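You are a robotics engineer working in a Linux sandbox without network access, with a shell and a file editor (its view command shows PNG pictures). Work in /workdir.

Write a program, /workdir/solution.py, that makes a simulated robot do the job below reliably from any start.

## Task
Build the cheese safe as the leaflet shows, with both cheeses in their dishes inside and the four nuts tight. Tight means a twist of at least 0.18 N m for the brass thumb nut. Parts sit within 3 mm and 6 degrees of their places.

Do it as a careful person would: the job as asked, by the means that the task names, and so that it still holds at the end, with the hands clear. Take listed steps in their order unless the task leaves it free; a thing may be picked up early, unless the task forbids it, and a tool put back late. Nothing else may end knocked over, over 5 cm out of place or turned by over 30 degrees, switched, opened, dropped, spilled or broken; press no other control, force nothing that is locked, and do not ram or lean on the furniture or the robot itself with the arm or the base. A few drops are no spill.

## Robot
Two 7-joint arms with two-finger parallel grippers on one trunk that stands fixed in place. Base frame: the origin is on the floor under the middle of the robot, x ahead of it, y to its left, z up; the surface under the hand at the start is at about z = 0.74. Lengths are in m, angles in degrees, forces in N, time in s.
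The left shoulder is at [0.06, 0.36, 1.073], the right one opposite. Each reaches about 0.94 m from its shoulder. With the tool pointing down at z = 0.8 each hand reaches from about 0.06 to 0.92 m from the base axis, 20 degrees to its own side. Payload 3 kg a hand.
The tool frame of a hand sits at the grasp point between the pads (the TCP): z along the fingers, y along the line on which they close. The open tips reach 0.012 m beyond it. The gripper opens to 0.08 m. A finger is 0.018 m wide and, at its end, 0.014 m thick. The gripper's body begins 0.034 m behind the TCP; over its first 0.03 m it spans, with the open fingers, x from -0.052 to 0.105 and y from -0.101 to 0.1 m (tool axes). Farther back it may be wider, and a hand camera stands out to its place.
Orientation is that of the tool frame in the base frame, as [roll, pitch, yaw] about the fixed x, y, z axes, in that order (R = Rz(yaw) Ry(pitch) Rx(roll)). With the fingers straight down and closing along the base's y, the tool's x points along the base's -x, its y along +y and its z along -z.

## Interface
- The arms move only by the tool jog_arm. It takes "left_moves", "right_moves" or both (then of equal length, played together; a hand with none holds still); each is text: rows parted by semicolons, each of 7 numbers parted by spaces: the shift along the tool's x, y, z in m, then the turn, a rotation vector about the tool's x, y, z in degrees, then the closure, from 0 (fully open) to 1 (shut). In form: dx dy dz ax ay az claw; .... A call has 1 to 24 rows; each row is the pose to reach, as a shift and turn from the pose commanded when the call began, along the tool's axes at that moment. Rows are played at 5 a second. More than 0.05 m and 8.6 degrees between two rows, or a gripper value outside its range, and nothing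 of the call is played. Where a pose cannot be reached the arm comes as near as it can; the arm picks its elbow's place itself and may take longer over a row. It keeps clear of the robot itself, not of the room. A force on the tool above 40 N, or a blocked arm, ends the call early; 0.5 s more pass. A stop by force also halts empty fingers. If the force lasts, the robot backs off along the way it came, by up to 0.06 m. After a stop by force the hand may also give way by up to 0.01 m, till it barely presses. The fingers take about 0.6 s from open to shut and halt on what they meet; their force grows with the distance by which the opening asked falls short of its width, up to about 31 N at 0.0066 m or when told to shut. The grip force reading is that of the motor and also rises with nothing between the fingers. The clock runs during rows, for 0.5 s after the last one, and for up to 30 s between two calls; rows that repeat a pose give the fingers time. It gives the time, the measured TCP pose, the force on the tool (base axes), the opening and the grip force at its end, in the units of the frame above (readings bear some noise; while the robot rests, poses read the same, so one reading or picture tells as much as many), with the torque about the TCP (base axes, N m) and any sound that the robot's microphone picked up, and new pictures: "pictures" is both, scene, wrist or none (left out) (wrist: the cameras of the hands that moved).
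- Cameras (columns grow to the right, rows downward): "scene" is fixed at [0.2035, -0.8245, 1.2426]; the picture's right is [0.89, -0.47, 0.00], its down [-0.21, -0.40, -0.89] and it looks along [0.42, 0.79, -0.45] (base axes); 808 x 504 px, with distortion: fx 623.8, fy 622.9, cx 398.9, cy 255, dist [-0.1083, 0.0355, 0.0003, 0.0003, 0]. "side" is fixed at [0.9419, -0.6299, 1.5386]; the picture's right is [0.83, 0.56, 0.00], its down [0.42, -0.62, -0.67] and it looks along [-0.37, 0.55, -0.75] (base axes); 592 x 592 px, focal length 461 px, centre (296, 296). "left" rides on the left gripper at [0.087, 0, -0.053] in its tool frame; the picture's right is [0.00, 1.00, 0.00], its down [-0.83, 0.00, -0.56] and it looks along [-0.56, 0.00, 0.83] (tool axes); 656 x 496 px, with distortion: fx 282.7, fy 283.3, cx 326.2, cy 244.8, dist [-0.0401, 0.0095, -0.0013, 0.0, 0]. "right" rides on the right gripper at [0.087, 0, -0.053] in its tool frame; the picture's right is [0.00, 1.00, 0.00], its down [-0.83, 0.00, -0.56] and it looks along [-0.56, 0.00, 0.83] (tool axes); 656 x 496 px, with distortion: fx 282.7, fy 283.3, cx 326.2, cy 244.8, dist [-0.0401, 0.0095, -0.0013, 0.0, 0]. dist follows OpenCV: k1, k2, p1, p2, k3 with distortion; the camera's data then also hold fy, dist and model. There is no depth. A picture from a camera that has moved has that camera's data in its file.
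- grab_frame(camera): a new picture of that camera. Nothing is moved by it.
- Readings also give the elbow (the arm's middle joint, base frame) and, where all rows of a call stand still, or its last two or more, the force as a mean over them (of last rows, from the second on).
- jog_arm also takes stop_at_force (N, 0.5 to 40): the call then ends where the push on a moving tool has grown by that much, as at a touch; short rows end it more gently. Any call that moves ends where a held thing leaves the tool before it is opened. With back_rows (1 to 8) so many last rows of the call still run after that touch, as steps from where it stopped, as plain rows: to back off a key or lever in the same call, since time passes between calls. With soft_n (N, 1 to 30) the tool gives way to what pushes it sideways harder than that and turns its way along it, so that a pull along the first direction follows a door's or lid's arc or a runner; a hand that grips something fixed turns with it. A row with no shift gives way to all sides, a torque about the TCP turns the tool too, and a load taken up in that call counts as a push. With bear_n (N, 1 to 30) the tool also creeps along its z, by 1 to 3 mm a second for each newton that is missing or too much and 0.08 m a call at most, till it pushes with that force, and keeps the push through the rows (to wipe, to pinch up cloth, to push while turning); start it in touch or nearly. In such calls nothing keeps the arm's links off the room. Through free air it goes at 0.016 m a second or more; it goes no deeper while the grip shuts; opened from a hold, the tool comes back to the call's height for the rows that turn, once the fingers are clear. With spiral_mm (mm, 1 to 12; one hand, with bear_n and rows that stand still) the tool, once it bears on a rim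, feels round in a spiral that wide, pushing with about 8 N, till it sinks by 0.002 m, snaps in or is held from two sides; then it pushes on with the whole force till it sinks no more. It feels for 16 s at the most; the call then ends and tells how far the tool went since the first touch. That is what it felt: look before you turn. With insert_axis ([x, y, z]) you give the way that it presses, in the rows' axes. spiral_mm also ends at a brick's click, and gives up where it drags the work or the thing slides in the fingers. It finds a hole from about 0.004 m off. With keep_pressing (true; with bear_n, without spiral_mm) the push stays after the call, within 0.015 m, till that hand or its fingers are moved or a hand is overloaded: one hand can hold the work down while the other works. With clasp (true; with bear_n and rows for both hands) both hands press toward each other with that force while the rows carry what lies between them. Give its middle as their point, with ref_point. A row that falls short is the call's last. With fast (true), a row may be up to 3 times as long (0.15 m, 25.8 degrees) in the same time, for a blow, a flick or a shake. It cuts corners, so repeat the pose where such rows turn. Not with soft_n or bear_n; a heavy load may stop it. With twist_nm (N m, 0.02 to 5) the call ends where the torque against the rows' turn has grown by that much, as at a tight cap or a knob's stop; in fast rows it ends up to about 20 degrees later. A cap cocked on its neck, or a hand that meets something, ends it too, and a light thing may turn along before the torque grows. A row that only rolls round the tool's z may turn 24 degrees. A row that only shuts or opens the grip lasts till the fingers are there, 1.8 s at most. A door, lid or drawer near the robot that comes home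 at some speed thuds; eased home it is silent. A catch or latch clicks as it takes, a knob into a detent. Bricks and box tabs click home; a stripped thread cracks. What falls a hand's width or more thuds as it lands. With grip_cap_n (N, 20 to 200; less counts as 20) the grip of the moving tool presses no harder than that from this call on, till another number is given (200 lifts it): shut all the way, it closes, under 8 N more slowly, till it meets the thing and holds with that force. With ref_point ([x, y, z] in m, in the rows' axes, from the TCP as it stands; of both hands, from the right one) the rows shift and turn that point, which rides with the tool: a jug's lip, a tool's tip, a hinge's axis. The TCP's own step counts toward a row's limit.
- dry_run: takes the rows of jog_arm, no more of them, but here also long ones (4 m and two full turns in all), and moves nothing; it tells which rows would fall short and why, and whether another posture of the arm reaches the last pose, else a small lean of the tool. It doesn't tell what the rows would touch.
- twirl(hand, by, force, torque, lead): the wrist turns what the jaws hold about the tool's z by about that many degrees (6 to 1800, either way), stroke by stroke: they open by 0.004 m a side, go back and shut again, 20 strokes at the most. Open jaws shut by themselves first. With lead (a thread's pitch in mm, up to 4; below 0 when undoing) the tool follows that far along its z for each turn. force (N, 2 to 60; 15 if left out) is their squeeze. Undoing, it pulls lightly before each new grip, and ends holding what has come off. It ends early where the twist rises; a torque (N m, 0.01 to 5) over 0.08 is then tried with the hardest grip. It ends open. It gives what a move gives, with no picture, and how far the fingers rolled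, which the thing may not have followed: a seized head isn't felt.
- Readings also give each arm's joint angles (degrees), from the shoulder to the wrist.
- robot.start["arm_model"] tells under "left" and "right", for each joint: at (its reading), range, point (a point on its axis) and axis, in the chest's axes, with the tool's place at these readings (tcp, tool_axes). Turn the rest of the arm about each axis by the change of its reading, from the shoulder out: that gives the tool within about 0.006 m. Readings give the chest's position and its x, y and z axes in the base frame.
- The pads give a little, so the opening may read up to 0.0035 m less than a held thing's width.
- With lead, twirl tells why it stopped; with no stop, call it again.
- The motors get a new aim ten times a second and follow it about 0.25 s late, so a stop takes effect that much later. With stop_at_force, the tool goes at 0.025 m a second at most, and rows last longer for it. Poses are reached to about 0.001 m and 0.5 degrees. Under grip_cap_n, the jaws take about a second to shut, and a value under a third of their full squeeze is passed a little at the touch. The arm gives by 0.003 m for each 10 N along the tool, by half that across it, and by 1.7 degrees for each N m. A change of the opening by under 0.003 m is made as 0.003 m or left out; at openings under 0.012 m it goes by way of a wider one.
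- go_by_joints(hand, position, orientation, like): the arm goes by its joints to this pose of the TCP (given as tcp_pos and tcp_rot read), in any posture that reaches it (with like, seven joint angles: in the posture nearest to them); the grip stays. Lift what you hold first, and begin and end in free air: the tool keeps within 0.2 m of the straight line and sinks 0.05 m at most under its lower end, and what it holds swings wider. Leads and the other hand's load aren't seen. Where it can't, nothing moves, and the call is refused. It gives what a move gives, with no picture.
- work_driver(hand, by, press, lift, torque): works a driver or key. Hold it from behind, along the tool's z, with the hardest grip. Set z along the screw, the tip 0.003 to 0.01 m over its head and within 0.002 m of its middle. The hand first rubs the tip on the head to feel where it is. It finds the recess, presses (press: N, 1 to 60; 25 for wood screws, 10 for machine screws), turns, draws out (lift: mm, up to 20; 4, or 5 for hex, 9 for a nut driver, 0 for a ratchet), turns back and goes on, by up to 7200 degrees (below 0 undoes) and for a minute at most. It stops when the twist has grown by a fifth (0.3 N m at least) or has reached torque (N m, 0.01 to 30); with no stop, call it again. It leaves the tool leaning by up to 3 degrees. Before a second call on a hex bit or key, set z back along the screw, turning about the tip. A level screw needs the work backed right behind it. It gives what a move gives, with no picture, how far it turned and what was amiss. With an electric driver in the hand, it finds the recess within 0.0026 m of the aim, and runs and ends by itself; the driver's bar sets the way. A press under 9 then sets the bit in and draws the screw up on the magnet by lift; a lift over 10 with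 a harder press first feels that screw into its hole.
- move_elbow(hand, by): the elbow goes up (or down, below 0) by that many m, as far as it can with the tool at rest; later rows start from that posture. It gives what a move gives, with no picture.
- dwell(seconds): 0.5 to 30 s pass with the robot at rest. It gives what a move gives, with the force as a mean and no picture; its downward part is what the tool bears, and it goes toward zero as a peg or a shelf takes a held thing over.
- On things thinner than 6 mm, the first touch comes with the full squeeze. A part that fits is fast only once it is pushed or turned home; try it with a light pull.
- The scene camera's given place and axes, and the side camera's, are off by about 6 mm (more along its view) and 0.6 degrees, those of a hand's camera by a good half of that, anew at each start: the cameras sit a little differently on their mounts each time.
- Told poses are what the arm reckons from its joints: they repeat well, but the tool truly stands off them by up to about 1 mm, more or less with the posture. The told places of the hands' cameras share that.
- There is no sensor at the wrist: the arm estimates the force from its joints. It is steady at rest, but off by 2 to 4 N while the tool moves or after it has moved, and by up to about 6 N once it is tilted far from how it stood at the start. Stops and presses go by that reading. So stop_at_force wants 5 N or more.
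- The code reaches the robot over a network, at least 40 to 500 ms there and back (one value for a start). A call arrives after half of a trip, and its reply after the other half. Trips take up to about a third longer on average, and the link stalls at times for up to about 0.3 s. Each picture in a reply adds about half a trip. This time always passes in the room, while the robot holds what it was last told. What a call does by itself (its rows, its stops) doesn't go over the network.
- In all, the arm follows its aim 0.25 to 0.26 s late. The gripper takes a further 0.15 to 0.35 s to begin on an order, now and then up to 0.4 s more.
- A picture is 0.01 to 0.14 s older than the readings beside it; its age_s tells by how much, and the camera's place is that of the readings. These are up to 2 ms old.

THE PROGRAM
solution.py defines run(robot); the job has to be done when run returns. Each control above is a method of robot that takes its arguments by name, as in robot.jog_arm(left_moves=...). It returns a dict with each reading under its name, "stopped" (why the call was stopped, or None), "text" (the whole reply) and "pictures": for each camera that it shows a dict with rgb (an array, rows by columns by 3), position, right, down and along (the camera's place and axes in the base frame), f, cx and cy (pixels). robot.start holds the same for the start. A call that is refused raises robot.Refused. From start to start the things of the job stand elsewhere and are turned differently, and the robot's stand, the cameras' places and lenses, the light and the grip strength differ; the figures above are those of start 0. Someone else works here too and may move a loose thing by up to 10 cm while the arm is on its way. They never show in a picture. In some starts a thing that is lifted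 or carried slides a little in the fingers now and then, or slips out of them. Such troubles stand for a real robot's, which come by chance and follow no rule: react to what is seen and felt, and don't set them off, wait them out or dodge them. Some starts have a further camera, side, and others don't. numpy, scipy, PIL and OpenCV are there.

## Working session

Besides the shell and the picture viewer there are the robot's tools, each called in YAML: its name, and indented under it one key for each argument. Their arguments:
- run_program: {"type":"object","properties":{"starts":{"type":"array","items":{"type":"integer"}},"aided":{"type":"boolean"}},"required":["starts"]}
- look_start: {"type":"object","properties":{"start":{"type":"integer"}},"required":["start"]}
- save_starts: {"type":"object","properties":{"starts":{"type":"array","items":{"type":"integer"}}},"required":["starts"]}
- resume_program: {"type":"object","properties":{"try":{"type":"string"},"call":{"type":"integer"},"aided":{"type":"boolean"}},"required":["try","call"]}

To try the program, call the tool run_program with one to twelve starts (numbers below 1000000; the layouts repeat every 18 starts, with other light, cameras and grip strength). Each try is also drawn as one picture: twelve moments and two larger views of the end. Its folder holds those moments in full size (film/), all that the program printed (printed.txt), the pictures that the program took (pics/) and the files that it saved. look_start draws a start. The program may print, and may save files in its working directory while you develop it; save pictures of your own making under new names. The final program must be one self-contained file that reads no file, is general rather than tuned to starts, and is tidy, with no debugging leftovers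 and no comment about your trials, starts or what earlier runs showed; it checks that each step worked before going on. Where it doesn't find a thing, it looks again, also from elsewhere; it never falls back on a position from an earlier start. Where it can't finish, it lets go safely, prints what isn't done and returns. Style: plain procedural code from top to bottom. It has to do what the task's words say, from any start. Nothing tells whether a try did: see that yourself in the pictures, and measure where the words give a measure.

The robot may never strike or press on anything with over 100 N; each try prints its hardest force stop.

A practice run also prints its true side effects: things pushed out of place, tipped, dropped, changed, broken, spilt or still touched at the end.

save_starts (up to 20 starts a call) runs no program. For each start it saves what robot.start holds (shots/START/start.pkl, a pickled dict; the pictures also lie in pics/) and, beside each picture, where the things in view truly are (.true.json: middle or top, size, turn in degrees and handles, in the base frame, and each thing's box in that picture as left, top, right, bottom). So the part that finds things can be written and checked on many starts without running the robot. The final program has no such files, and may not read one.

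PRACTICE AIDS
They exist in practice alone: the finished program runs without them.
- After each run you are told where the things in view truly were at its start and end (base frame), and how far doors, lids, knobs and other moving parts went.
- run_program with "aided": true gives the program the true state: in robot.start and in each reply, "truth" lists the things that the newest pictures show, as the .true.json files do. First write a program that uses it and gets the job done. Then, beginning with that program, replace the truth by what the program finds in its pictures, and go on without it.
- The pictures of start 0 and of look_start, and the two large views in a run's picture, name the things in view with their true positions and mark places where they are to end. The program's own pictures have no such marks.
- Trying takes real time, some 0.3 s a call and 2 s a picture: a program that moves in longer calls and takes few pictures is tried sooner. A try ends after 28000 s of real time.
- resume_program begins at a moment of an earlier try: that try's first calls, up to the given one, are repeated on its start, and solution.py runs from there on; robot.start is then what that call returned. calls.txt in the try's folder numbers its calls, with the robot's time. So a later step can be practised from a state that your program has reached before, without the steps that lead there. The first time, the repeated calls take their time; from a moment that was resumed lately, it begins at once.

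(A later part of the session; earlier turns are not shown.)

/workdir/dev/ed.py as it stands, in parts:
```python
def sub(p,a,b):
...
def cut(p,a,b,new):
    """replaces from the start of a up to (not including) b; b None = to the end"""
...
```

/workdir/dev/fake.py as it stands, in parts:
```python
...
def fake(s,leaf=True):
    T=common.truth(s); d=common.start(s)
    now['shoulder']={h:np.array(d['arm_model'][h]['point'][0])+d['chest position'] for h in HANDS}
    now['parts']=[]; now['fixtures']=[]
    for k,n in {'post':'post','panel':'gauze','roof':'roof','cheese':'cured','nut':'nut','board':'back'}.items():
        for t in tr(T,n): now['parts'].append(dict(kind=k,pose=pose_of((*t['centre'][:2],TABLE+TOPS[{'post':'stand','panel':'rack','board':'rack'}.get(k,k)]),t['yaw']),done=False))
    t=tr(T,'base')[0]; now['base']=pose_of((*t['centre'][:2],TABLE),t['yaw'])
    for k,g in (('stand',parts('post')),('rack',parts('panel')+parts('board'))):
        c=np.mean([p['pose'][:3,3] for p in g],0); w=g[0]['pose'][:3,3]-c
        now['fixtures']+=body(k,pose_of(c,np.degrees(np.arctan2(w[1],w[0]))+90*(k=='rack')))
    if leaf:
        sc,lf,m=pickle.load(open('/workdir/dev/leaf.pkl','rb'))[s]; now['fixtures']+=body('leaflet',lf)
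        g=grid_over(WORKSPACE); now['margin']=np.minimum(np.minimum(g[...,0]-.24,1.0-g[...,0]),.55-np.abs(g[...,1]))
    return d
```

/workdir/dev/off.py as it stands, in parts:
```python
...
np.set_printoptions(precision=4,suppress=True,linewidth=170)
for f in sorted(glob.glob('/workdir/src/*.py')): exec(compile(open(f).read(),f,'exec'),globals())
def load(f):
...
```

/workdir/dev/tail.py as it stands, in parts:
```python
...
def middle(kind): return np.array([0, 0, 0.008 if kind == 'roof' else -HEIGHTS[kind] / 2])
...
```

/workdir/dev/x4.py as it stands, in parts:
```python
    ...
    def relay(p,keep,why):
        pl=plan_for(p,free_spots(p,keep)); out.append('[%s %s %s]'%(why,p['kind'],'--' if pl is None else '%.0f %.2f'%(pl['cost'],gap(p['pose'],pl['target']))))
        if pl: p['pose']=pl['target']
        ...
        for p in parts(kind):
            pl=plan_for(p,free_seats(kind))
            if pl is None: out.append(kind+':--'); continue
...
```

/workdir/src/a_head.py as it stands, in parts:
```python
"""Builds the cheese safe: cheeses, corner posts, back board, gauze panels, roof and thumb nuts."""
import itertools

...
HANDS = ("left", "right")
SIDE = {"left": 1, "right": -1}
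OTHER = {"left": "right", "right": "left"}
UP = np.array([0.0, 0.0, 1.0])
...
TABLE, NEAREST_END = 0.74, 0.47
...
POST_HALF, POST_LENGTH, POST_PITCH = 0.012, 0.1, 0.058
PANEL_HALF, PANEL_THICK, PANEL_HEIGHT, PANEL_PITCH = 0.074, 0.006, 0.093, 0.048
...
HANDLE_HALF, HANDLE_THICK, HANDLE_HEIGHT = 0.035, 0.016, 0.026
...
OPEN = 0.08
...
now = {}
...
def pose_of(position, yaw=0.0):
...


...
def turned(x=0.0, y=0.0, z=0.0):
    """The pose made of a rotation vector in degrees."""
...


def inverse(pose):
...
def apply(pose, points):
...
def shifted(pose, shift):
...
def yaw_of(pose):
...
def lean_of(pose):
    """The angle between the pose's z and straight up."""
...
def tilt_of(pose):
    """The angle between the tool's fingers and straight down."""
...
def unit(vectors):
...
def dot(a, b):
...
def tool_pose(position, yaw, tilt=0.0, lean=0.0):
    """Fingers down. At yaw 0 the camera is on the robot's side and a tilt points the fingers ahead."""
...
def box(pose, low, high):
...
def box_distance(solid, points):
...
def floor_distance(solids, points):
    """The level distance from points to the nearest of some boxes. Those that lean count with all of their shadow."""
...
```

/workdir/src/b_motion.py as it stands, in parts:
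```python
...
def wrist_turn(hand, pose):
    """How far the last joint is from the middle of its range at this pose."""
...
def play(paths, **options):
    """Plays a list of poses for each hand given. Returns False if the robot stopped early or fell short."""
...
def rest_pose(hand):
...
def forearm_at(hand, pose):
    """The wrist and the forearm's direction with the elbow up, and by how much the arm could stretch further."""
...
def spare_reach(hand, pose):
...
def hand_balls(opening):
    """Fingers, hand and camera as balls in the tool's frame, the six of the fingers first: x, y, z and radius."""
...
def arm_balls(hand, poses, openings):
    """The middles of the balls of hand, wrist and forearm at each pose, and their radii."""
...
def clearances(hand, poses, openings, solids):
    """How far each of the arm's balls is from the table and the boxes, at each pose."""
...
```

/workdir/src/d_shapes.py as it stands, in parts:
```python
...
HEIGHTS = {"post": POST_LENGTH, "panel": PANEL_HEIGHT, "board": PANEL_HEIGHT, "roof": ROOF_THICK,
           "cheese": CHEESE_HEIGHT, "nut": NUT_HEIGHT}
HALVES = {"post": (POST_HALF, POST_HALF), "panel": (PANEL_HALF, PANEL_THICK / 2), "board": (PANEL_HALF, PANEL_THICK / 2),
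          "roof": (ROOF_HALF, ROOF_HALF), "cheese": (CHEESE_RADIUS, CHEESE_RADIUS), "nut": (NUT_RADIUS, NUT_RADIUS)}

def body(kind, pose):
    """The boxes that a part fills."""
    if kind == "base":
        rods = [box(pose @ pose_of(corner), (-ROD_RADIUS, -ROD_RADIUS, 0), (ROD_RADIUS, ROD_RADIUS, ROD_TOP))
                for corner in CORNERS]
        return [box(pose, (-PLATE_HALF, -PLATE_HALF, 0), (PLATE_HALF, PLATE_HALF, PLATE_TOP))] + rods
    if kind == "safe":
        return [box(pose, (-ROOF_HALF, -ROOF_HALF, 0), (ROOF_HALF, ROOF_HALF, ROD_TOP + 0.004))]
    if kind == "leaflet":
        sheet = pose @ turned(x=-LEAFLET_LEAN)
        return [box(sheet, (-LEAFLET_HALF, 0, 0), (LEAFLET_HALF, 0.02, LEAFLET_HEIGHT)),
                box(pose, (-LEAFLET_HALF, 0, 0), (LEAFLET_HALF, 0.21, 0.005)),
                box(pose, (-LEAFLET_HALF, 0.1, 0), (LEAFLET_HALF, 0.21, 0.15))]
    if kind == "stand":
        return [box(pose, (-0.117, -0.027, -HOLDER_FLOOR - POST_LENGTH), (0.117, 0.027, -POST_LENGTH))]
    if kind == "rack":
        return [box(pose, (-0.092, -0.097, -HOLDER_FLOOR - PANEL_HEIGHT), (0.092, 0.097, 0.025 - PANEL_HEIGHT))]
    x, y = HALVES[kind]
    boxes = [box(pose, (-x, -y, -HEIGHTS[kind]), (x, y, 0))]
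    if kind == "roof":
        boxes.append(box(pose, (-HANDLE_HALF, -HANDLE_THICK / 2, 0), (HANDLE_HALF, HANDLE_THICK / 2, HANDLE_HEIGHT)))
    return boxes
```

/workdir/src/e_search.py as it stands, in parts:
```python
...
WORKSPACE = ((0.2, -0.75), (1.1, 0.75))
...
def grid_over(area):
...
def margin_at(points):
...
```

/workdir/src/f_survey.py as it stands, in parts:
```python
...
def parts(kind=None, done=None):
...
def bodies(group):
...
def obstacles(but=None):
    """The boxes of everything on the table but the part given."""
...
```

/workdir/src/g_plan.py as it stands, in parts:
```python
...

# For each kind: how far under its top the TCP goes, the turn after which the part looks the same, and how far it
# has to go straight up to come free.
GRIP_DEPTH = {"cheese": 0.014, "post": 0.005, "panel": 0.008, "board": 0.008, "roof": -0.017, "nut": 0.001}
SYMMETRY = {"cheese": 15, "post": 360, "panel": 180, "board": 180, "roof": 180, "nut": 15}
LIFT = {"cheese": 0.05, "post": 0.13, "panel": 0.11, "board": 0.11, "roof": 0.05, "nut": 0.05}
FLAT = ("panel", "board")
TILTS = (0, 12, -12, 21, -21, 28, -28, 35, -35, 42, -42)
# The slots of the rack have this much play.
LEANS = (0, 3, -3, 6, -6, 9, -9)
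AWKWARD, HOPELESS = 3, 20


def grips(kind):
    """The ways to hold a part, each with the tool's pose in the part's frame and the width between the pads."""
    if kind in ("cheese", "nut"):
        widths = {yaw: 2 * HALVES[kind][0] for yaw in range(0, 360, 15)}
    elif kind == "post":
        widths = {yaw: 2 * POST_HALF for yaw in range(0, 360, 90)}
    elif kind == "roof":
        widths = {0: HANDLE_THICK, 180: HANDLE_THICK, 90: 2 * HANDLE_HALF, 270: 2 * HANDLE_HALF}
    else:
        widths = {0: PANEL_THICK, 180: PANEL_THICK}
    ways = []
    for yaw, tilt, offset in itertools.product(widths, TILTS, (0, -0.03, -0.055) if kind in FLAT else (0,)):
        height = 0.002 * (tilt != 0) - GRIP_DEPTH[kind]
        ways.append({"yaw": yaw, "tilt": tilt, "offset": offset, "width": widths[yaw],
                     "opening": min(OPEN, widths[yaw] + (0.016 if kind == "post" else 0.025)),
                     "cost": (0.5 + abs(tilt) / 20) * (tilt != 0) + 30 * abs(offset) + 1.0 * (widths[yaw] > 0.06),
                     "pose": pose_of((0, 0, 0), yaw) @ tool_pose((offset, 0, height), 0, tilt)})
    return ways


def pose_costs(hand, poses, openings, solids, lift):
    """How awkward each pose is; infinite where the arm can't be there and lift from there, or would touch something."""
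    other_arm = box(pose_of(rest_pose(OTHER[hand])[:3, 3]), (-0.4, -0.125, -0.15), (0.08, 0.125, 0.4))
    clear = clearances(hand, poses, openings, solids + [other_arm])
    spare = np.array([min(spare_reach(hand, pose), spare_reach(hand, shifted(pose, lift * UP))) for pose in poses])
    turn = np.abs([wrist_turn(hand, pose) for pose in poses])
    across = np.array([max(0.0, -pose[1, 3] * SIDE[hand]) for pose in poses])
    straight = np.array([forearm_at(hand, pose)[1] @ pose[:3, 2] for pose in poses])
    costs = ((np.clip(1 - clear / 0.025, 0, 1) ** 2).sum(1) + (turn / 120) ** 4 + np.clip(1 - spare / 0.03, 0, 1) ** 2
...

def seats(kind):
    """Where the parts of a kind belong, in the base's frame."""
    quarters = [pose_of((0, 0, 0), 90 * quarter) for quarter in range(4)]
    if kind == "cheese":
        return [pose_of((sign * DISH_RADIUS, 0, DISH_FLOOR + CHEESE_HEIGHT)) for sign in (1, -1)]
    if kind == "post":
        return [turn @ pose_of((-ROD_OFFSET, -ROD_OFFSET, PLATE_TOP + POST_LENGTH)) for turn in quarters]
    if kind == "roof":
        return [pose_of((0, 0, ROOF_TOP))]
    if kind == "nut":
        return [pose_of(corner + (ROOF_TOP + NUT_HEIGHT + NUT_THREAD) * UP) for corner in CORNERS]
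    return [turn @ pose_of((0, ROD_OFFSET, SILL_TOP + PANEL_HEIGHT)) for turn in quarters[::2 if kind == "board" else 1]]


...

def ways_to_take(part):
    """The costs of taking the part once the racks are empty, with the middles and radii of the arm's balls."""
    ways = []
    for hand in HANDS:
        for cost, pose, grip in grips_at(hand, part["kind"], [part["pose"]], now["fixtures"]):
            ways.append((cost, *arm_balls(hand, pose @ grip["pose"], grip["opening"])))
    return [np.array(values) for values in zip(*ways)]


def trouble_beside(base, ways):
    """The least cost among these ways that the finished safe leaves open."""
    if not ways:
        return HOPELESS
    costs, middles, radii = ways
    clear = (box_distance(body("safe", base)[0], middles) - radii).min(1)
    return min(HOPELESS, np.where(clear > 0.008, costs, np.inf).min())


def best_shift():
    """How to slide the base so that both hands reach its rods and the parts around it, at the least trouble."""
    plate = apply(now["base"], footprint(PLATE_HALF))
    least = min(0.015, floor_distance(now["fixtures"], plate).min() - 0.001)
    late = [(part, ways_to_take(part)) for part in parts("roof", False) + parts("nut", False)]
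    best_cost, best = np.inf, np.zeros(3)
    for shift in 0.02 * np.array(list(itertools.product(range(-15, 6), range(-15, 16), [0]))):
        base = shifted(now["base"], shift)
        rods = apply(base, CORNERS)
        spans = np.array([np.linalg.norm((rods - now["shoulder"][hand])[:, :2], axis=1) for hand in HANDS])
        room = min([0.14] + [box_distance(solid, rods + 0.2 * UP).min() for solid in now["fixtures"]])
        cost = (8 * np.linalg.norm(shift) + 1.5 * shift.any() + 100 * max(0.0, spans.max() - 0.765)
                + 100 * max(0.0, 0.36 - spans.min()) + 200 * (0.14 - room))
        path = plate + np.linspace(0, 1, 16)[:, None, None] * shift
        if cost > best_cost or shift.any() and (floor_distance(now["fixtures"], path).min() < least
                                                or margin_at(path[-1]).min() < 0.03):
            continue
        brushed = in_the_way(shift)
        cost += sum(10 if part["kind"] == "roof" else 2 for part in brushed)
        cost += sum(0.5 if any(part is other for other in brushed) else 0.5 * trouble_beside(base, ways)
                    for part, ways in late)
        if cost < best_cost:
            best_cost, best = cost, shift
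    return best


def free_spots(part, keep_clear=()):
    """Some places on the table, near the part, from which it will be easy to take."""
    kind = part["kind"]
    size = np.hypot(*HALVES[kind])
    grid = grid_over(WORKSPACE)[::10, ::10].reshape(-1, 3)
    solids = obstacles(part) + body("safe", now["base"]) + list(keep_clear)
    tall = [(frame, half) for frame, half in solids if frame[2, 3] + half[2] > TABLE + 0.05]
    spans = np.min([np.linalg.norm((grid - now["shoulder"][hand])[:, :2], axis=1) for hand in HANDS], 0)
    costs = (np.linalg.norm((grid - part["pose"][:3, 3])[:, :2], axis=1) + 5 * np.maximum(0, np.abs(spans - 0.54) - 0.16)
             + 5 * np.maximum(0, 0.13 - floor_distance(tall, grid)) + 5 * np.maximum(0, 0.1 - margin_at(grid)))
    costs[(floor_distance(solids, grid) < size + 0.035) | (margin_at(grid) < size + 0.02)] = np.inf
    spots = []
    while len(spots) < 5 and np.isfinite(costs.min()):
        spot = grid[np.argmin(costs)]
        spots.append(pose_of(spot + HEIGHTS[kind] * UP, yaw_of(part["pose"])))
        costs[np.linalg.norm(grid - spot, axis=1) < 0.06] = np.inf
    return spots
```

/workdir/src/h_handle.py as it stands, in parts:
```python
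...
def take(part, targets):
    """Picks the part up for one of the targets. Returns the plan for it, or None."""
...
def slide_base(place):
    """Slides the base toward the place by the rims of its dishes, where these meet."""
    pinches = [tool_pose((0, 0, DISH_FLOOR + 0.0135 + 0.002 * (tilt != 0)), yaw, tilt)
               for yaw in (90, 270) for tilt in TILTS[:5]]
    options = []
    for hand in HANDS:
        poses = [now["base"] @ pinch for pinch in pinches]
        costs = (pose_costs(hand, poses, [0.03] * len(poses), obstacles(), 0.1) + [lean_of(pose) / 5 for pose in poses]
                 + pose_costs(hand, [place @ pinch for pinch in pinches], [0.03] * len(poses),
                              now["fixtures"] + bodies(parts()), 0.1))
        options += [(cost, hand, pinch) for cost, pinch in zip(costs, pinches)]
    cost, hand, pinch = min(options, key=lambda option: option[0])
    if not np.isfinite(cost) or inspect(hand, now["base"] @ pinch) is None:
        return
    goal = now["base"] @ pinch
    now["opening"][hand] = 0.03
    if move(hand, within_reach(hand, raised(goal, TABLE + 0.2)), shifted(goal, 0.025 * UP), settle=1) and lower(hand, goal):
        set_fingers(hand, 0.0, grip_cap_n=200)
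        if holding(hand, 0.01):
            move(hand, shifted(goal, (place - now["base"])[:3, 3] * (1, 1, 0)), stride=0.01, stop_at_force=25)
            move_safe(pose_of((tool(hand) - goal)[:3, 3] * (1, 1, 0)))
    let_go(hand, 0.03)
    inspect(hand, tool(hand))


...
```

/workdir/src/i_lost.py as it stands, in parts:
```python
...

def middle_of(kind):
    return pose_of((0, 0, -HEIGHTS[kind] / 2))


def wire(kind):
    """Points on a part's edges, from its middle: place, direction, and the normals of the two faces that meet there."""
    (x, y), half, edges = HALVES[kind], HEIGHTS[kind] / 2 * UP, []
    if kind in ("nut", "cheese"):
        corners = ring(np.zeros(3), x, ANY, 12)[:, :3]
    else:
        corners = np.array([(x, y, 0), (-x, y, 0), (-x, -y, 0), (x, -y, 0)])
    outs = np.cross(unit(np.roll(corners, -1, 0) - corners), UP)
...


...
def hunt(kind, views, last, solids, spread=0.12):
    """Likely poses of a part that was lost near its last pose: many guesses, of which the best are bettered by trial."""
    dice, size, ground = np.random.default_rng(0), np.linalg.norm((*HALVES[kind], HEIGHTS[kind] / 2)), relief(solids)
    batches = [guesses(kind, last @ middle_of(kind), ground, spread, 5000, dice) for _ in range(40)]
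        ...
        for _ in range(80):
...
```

```bash
cd /workdir && python3 - <<'E'
exec(open('dev/ed.py').read())
import re,glob
for f in glob.glob('/workdir/src/*.py'):
    s=open(f).read()
    s=re.sub(r'pose_of\(\(0, 0, 0\), ([^()]*)\)',r'turned(z=\1)',s)
    open(f,'w').write(s)
sub('a_head.py','import itertools','import functools\nimport itertools')
cut('g_plan.py','# For each kind: how far','def seats(','''# For each kind: how far under its top the TCP goes, the turn after which the part looks the same, and how far it
# has to go straight up to come free.
GRIP_DEPTH = {"cheese": 0.014, "post": 0.005, "panel": 0.008, "board": 0.008, "roof": -0.017, "nut": 0.001}
SYMMETRY = {"cheese": 15, "post": 360, "panel": 180, "board": 180, "roof": 180, "nut": 15}
LIFT = {"cheese": 0.05, "post": 0.13, "panel": 0.11, "board": 0.11, "roof": 0.05, "nut": 0.05}
FLAT, ROUND = ("panel", "board"), ("cheese", "nut")
TILTS = (0, 12, -12, 21, -21, 28, -28, 35, -35, 42, -42)
# A part that has fallen over is held at a steeper tilt, round one of these points: x, and depth under its top.
STEEP_TILTS = [sign * tilt for sign in (1, -1) for tilt in (45, 55, 65, 78, 90, 102, 115, 125, 135, 145, 155, 165, 180)]
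PIVOTS = {"cheese": [(0, 0.019)], "post": [(0, 0.012), (0, 0.05), (0, 0.088)], "nut": [(0, 0.004), (0, 0.012)],
          "panel": [(0.06, 0.014), (-0.06, 0.014)], "board": [(0.06, 0.014), (-0.06, 0.014)], "roof": []}
# The slots of the rack have this much play.
LEANS = (0, 3, -3, 6, -6, 9, -9)
AWKWARD, HOPELESS = 3, 20


@functools.cache
def grips(kind):
    """The ways to hold a part, each with the tool's pose in the part's frame and the width between the pads."""
    if kind in ROUND:
        widths = {yaw: 2 * HALVES[kind][0] for yaw in range(0, 360, 15)}
    elif kind == "post":
        widths = {yaw: 2 * POST_HALF for yaw in range(0, 360, 90)}
    elif kind == "roof":
        widths = {0: HANDLE_THICK, 180: HANDLE_THICK, 90: 2 * HANDLE_HALF, 270: 2 * HANDLE_HALF}
    else:
        widths = {0: PANEL_THICK, 180: PANEL_THICK}
    holds = [(tool_pose((offset, 0, 0.002 * (tilt != 0) - GRIP_DEPTH[kind]), 0, tilt), tilt, 30 * abs(offset))
             for tilt, offset in itertools.product(TILTS, (0, -0.03, -0.055) if kind in FLAT else (0,))]
    for tilt, (x, depth) in itertools.product(STEEP_TILTS, PIVOTS[kind]):
        back = 0.004 * abs(np.sin(np.radians(2 * tilt))) + (0.003 if kind == "nut" else 0.005)
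        pose = tool_pose((x, 0, -depth), 0, tilt) @ pose_of((0, 0, -back))
        palm = hand_balls(0.0)[6:]
        if (box_distance(body(kind, np.eye(4))[0], apply(pose, palm[:, :3])) > palm[:, 3] + 0.003).all():
            holds.append((pose, tilt, 1.0))
    return [{"pose": turned(z=yaw) @ pose, "yaw": yaw, "tilt": tilt, "key": (yaw % SYMMETRY[kind], index),
             "width": widths[yaw], "opening": min(OPEN, widths[yaw] + (0.016 if kind == "post" else 0.025)),
             "cost": cost + 1.0 * (widths[yaw] > 0.06)}
            for yaw in widths for index, (pose, tilt, cost) in enumerate(holds)]


def pose_costs(hand, poses, openings, solids, lift):
    """How awkward each pose is; infinite where the arm can't be there and lift from there, or would touch something."""
    other_arm = box(pose_of(rest_pose(OTHER[hand])[:3, 3]), (-0.4, -0.125, -0.15), (0.08, 0.125, 0.4))
    poses = np.reshape(poses, (-1, 4, 4))
    clear = clearances(hand, poses, openings, solids + [other_arm])
    _, forearm, spare = forearm_at(hand, poses)
    spare = np.minimum(spare, spare_reach(hand, shifted(poses, lift * UP)))
    tilt, axis = tilt_of(poses), poses[:, :3, 2]
    turn = np.abs(wrist_turn(hand, poses)) + 0.3 * np.maximum(0, tilt - 20)
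    across = np.maximum(0, -poses[:, 1, 3] * SIDE[hand])
    bend = dot(np.cross(forearm, axis), unit(np.cross(UP, forearm)))[:, 0]
    costs = ((np.clip(1 - clear / 0.025, 0, 1) ** 2).sum(1) + (turn / 120) ** 4 + np.clip(1 - spare / 0.03, 0, 1) ** 2
             + 4 * across + 20 * np.maximum(0, dot(forearm, axis)[:, 0] - 0.92) + 0.5 * (tilt > 10) + tilt / 20)
    possible = (clear.min(1) > 0.002) & (spare > 0.005) & (turn < 150) & (across < 0.25) & (bend > -0.2)
    return np.where(possible, costs, np.inf)


def grips_at(hand, kind, ways, poses, solids):
    """Which of these grips the hand can use on a part at any of the poses: cost, the pose's index, grip."""
    tools = np.reshape(poses, (-1, 1, 4, 4)) @ np.reshape([grip["pose"] for grip in ways], (-1, 4, 4))
    places, picks = np.nonzero((tilt_of(tools) < 62) & (np.abs(tools[..., 2, 1]) < 0.75))
    costs = pose_costs(hand, tools[places, picks], [ways[pick]["opening"] for pick in picks], solids, LIFT[kind])
    return [(cost + ways[pick]["cost"], place, ways[pick])
            for cost, place, pick in zip(costs, places, picks) if np.isfinite(cost)]


def cheapest(options):
    """The best of these for each distinct way to hold the part."""
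    return {option[2]["key"]: option for option in sorted(options, key=lambda option: -option[0])}


def upright_grips(kind):
    return [grip for grip in grips(kind) if grip["tilt"] in TILTS]


def plan_for(part, targets, ways, hands=HANDS):
    """The best hand and one of these grips to carry the part to one of the targets, or None."""
    kind, solids, plans = part["kind"], obstacles(part), []
    leaning = [part["pose"] @ turned(x=lean) for lean in (LEANS if kind in FLAT else (0,))]
    for hand in hands:
        picks = cheapest((cost + (LEANS[index] / 3) ** 2, index, grip)
                         for cost, index, grip in grips_at(hand, kind, ways, leaning, solids))
        puts = cheapest(grips_at(hand, kind, [grip for grip in ways if grip["key"] in picks], targets, solids))
        for key, (put_cost, target, alike) in puts.items():
            pick_cost, lean, grip = picks[key]
            plans.append({"cost": pick_cost + put_cost, "hand": hand, "grip": grip, "held": inverse(grip["pose"]),
                          "pick": turned(x=LEANS[lean]) @ grip["pose"],
                          "target": targets[target] @ turned(z=alike["yaw"] - grip["yaw"])})
    return min(plans, key=lambda plan: plan["cost"], default=None)


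''')
cut('g_plan.py','def ways_to_take(','def best_shift','''def ways_to_take(part):
    """The costs of taking the part once the racks are empty, with the middles and radii of the arm's balls."""
    kind, costs, middles = part["kind"], [], []
    for hand in HANDS:
        options = grips_at(hand, kind, upright_grips(kind), [part["pose"]], now["fixtures"])
        tools = np.reshape([part["pose"] @ grip["pose"] for _, _, grip in options], (-1, 4, 4))
        balls, radii = arm_balls(hand, tools, [grip["opening"] for _, _, grip in options])
        costs, middles = costs + [cost for cost, _, _ in options], middles + [balls]
    return np.array(costs), np.vstack(middles), radii


def trouble_beside(base, ways):
    """The least cost among these ways that the finished safe leaves open."""
    costs, middles, radii = ways
    clear = (box_distance(body("safe", base)[0], middles) - radii).min(1)
    return costs[clear > 0.008].min(initial=HOPELESS)


''')
cut('g_plan.py','def free_spots(',None,'''def free_spots(part, keep_clear=()):
    """Some places on the table, near the part, from which it will be easy to take."""
    size = size_of(part["kind"])
    grid = grid_over(WORKSPACE)[::10, ::10].reshape(-1, 3)
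    solids = obstacles(part) + body("safe", now["base"]) + list(keep_clear)
    tall = [(frame, half) for frame, half in solids if frame[2, 3] + np.abs(frame[2, :3]) @ half > TABLE + 0.05]
    spans = np.min([np.linalg.norm((grid - now["shoulder"][hand])[:, :2], axis=1) for hand in HANDS], 0)
    costs = (np.linalg.norm((grid - part["pose"][:3, 3])[:, :2], axis=1) + 5 * np.maximum(0, np.abs(spans - 0.54) - 0.16)
             + 5 * np.maximum(0, 0.13 - floor_distance(tall, grid)) + 5 * np.maximum(0, 0.1 - margin_at(grid)))
    costs[(floor_distance(solids, grid) < size + 0.035) | (margin_at(grid) < size + 0.02)] = np.inf
    spots = []
    while len(spots) < 5 and np.isfinite(costs.min()):
        spots.append(grid[np.argmin(costs)])
        costs[np.linalg.norm(grid - spots[-1], axis=1) < 0.06] = np.inf
    return spots


def laid(kind, spot, turn):
    """The pose of a part that is turned so and touches the table, with its middle over the spot."""
    x, y, z = np.abs(turn[2, :3] * (*HALVES[kind], HEIGHTS[kind] / 2))
    return pose_of(spot + (z + (np.hypot(x, y) if kind in ROUND else x + y)) * UP) @ turn @ inverse(middle_of(kind))


def resting_poses(part, slant, keep_clear=()):
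    """Poses in which to leave the part on a free spot, its axis at the slant. A round part may tip the last bit."""
    kind = part["kind"]
    places = [(spot, turned(z=yaw_of(part["pose"]) + yaw) @ turned(y=slant))
              for spot in free_spots(part, keep_clear) for yaw in range(0, 360, 30)]
    if slant == 90:
        righting = [grip for grip in grips(kind) if 45 <= abs(grip["tilt"]) <= 55]
        poses = [laid(kind, spot, turn) for spot, turn in places]
        good = {index for hand in HANDS for cost, index, _ in grips_at(hand, kind, righting, poses, obstacles(part))
                if cost < HOPELESS / 2}
        places = [places[index] for index in sorted(good)]
    shorts = (0, 18) if kind in ROUND and lean_of(part["pose"]) > slant + 45 else (0,)
    rolls = range(0, 360, 90) if kind == "post" and slant == 90 else (0,)
    return [laid(kind, spot, turn @ turned(y=short) @ turned(z=roll))
            for (spot, turn), short, roll in itertools.product(places, shorts, rolls)]


''')
sub('d_shapes.py','def body(kind, pose):','''def middle_of(kind):
    return pose_of((0, 0, -HEIGHTS[kind] / 2))


def size_of(kind):
    """How far a part reaches from its middle."""
    return np.linalg.norm((*HALVES[kind], HEIGHTS[kind] / 2))


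def body(kind, pose):''')
cut('i_lost.py','def middle_of','def wire','')
sub('i_lost.py','np.linalg.norm((*HALVES[kind], HEIGHTS[kind] / 2))','size_of(kind)')
sub('h_handle.py','''        costs = (pose_costs(hand, poses, [0.03] * len(poses), obstacles(), 0.1) + [lean_of(pose) / 5 for pose in poses]
                 + pose_costs(hand, [place @ pinch for pinch in pinches], [0.03] * len(poses),
                              now["fixtures"] + bodies(parts()), 0.1))''','''        costs = (pose_costs(hand, poses, 0.03, obstacles(), 0.1)
                 + pose_costs(hand, [place @ pinch for pinch in pinches], 0.03, now["fixtures"] + bodies(parts()), 0.1))''')
E
sed -i 's/plan_for(p,free_spots(p,keep))/plan_for(p,resting_poses(p,0,keep),grips(p["kind"]))/; s/plan_for(p,free_seats(kind))/plan_for(p,free_seats(kind),upright_grips(kind))/; s/'"'o' if g\['offset'\] else ''/'o' if abs(g['pose'][0,3])>.01 else ''/" dev/x4.py; sed -i "s/    now\['parts'\]=\[\]; now\['fixtures'\]=\[\]/    now['parts']=[]; now['fixtures']=[]; now['ends']={h:.6 for h in HANDS}/" dev/fake.py; python3 dev/x4.py 2>&1 | cut -c1-330
```

```text
0 shift -0.14 0.00 -> 0.51 0.02 t0.3 t2.4 t1.7 t3.2 [later nut 6 0.39] t3.9 [later nut 8 0.16] ch:r/1 ch:r/1 po:l/2 po:l/3 po:l/2 po:l/3 bo:l21oL3/8 pa:l/1 pa:l/2 pa:l/1 ro:r/0 nu:r/4 nu:r/2 nu:r/3 nu:l/2 3.2
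1 shift -0.10 -0.04 -> 0.59 0.02 [way nut 4 0.52] t0.8 t3.1 [later nut 6 0.28] t1.7 t1.7 t1.7 ch:l/1 ch:l12/3 po:r/3 po:r/2 po:r/2 po:r/3 bo:r/2 pa:r/1 pa:r/2 pa:r/1 ro:l/1 nu:r/3 nu:r/2 nu:l/2 nu:l/2 5.6
2 shift 0.00 0.00 -> 0.61 0.04 t0.3 t2.4 t1.7 t1.7 t1.7 ch:r/2 ch:r/2 po:l/3 po:l/3 po:l/3 po:l/2 bo:l/1 pa:l/1 pa:l/2 pa:l/1 ro:r/1 nu:l/3 nu:r/2 nu:r/3 nu:r/3 1.9
3 shift -0.18 0.00 -> 0.51 -0.07 [way cheese 1 0.22] t0.3 t2.0 t1.7 t1.7 t5.4 [later nut 9 0.16] ch:r/1 ch:r/2 po:l/3 po:l/2 po:l/4 po:l/3 bo:lL3/3 pa:l/2 pa:l/2 pa:l/1 ro:r/0 nu:r/2 nu:r/2 nu:r/2 nu:l/2 4.6
4 shift -0.12 -0.08 -> 0.62 -0.01 [way nut 4 0.24] t2.7 t3.2 [later nut 5 0.09] t2.2 t3.6 [later nut 6 0.10] t1.7 ch:r/2 ch:r/1 po:l/2 po:l/3 po:l/3 po:l/2 bo:l/2 pa:l/1 pa:l/2 pa:l/1 ro:r21/5 nu:l/3 nu:l/3 nu:r/2 nu:r/2 7.2
5 shift -0.14 -0.02 -> 0.55 0.02 [way nut 4 0.18] t0.4 t2.9 t2.2 t2.4 t2.4 ch:l/1 ch:r/1 po:l/3 po:l/3 po:l/3 po:l/3 bo:l/2 pa:l/1 pa:l/1 pa:l/1 ro:r/1 nu:r/3 nu:r/3 nu:l12/4 nu:r/3 4.3
6 shift -0.20 -0.14 -> 0.52 0.08 [way cheese 1 0.29] [way nut 5 0.31] t0.3 t1.7 t1.7 t1.7 t1.7 ch:r/2 ch:l/2 po:l/2 po:l/2 po:l/2 po:l/2 bo:l/2 pa:l/2 pa:l/2 pa:l/1 ro:r/1 nu:r/2 nu:r/2 nu:l/2 nu:r/3 5.7
7 shift -0.06 0.00 -> 0.50 0.10 t0.3 t2.8 t2.4 t2.4 t2.7 ch:l/2 ch:r/1 po:l/3 po:l/3 po:l/3 po:l/2 bo:l/1 pa:l/2 pa:l/1 pa:l/1 ro:r/1 nu:r/4 nu:r/4 nu:r/4 nu:l12/4 2.1
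8 shift 0.00 0.00 -> 0.41 0.04 t0.3 t2.9 t1.8 t1.7 t1.7 ch:r/3 ch:r/1 po:l/3 po:l/3 po:l/3 po:l/3 bo:l/1 pa:l/1 pa:l/2 pa:l/1 ro:r/0 nu:l/3 nu:l/2 nu:r/2 nu:r/2 2.0
9 shift -0.08 -0.04 -> 0.56 0.07 [way cheese 2 0.10] t0.3 t3.1 [later nut 5 0.14] t2.6 t2.6 t2.0 ch:r/2 ch:r/1 po:l/3 po:l/3 po:l/3 po:l/3 bo:l/1 pa:l/1 pa:l/2 pa:l/1 ro:r/1 nu:l/3 nu:r/4 nu:l12/4 nu:l/2 6.9
10 shift -0.12 0.04 -> 0.56 0.02 [way cheese 2 0.14] t0.3 t1.7 t1.7 t2.7 t4.0 [later nut 8 0.44] ch:l/2 ch:r/2 po:l/2 po:l/3 po:l/3 po:l/2 bo:l-21L6/10 pa:l/1 pa:l/2 pa:l/1 ro:r/0 nu:r/2 nu:r/2 nu:r12/5 nu:r/4 5.0
11 shift 0.00 0.00 -> 0.49 0.02 t0.3 t2.4 t1.7 t1.7 t1.7 ch:r/2 ch:l-12/3 po:l/3 po:l/3 po:l/3 po:l/2 bo:l/1 pa:l/1 pa:l/2 pa:l/1 ro:r/0 nu:l/3 nu:r/2 nu:l/2 nu:r/2 2.1
12 shift -0.06 -0.02 -> 0.53 0.08 t0.3 t2.4 t2.5 t1.7 t2.5 ch:r/1 ch:r/2 po:l/2 po:l/3 po:l/2 po:l/2 bo:l/1 pa:l/1 pa:l/2 pa:l/1 ro:r/1 nu:l/3 nu:r/3 nu:r/3 nu:l12/4 2.1
13 shift -0.08 0.00 -> 0.53 -0.04 [way cheese 2 0.09] t0.3 t2.5 t2.4 t2.4 t1.7 ch:l/2 ch:r/2 po:l/3 po:l/3 po:l/3 po:l/3 bo:l/2 pa:l/2 pa:l/2 pa:l/1 ro:r/0 nu:r/3 nu:r/4 nu:l12/4 nu:r/2 4.3
14 shift -0.10 0.02 -> 0.58 -0.02 [way nut 4 0.21] t0.3 t2.4 t2.4 t2.4 t1.7 ch:r/2 ch:l/2 po:l/3 po:l/3 po:l/3 po:l/2 bo:l/2 pa:l/2 pa:l/2 pa:l/1 ro:r/1 nu:r/4 nu:r/3 nu:r/3 nu:l/2 4.0
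15 shift 0.00 0.00 -> 0.49 -0.01 t0.3 t1.7 t2.0 t1.7 t4.0 [later nut --] ch:r/2 ch:l/1 po:l/2 po:l/3 po:l/2 po:l/3 bo:l/1 pa:l/2 pa:l/2 pa:l/1 ro:r/0 nu:r/2 nu:r/2 nu:r/2 nu:l28/6 1.9
16 shift 0.00 0.00 -> 0.44 -0.09 t0.3 t2.5 t4.0 [later nut 3 0.10] t1.7 t2.4 ch:r/3 ch:r-12/3 po:r/3 po:l/3 po:l/3 po:l/4 bo:l/2 pa:l/2 pa:l/2 pa:l/1 ro:r/0 nu:r/3 nu:r/2 nu:r/2 nu:r12/4 3.8
17 shift -0.10 0.04 -> 0.57 -0.04 [way cheese 2 0.14] t0.3 t2.5 t2.4 t2.1 t3.6 [later nut 7 0.41] ch:l/2 ch:r/1 po:l/2 po:l/3 po:l/3 po:l/3 bo:l/2 pa:l/2 pa:l/2 pa:l/1 ro:r/0 nu:r/4 nu:r/4 nu:r/3 nu:l/2 5.0
```

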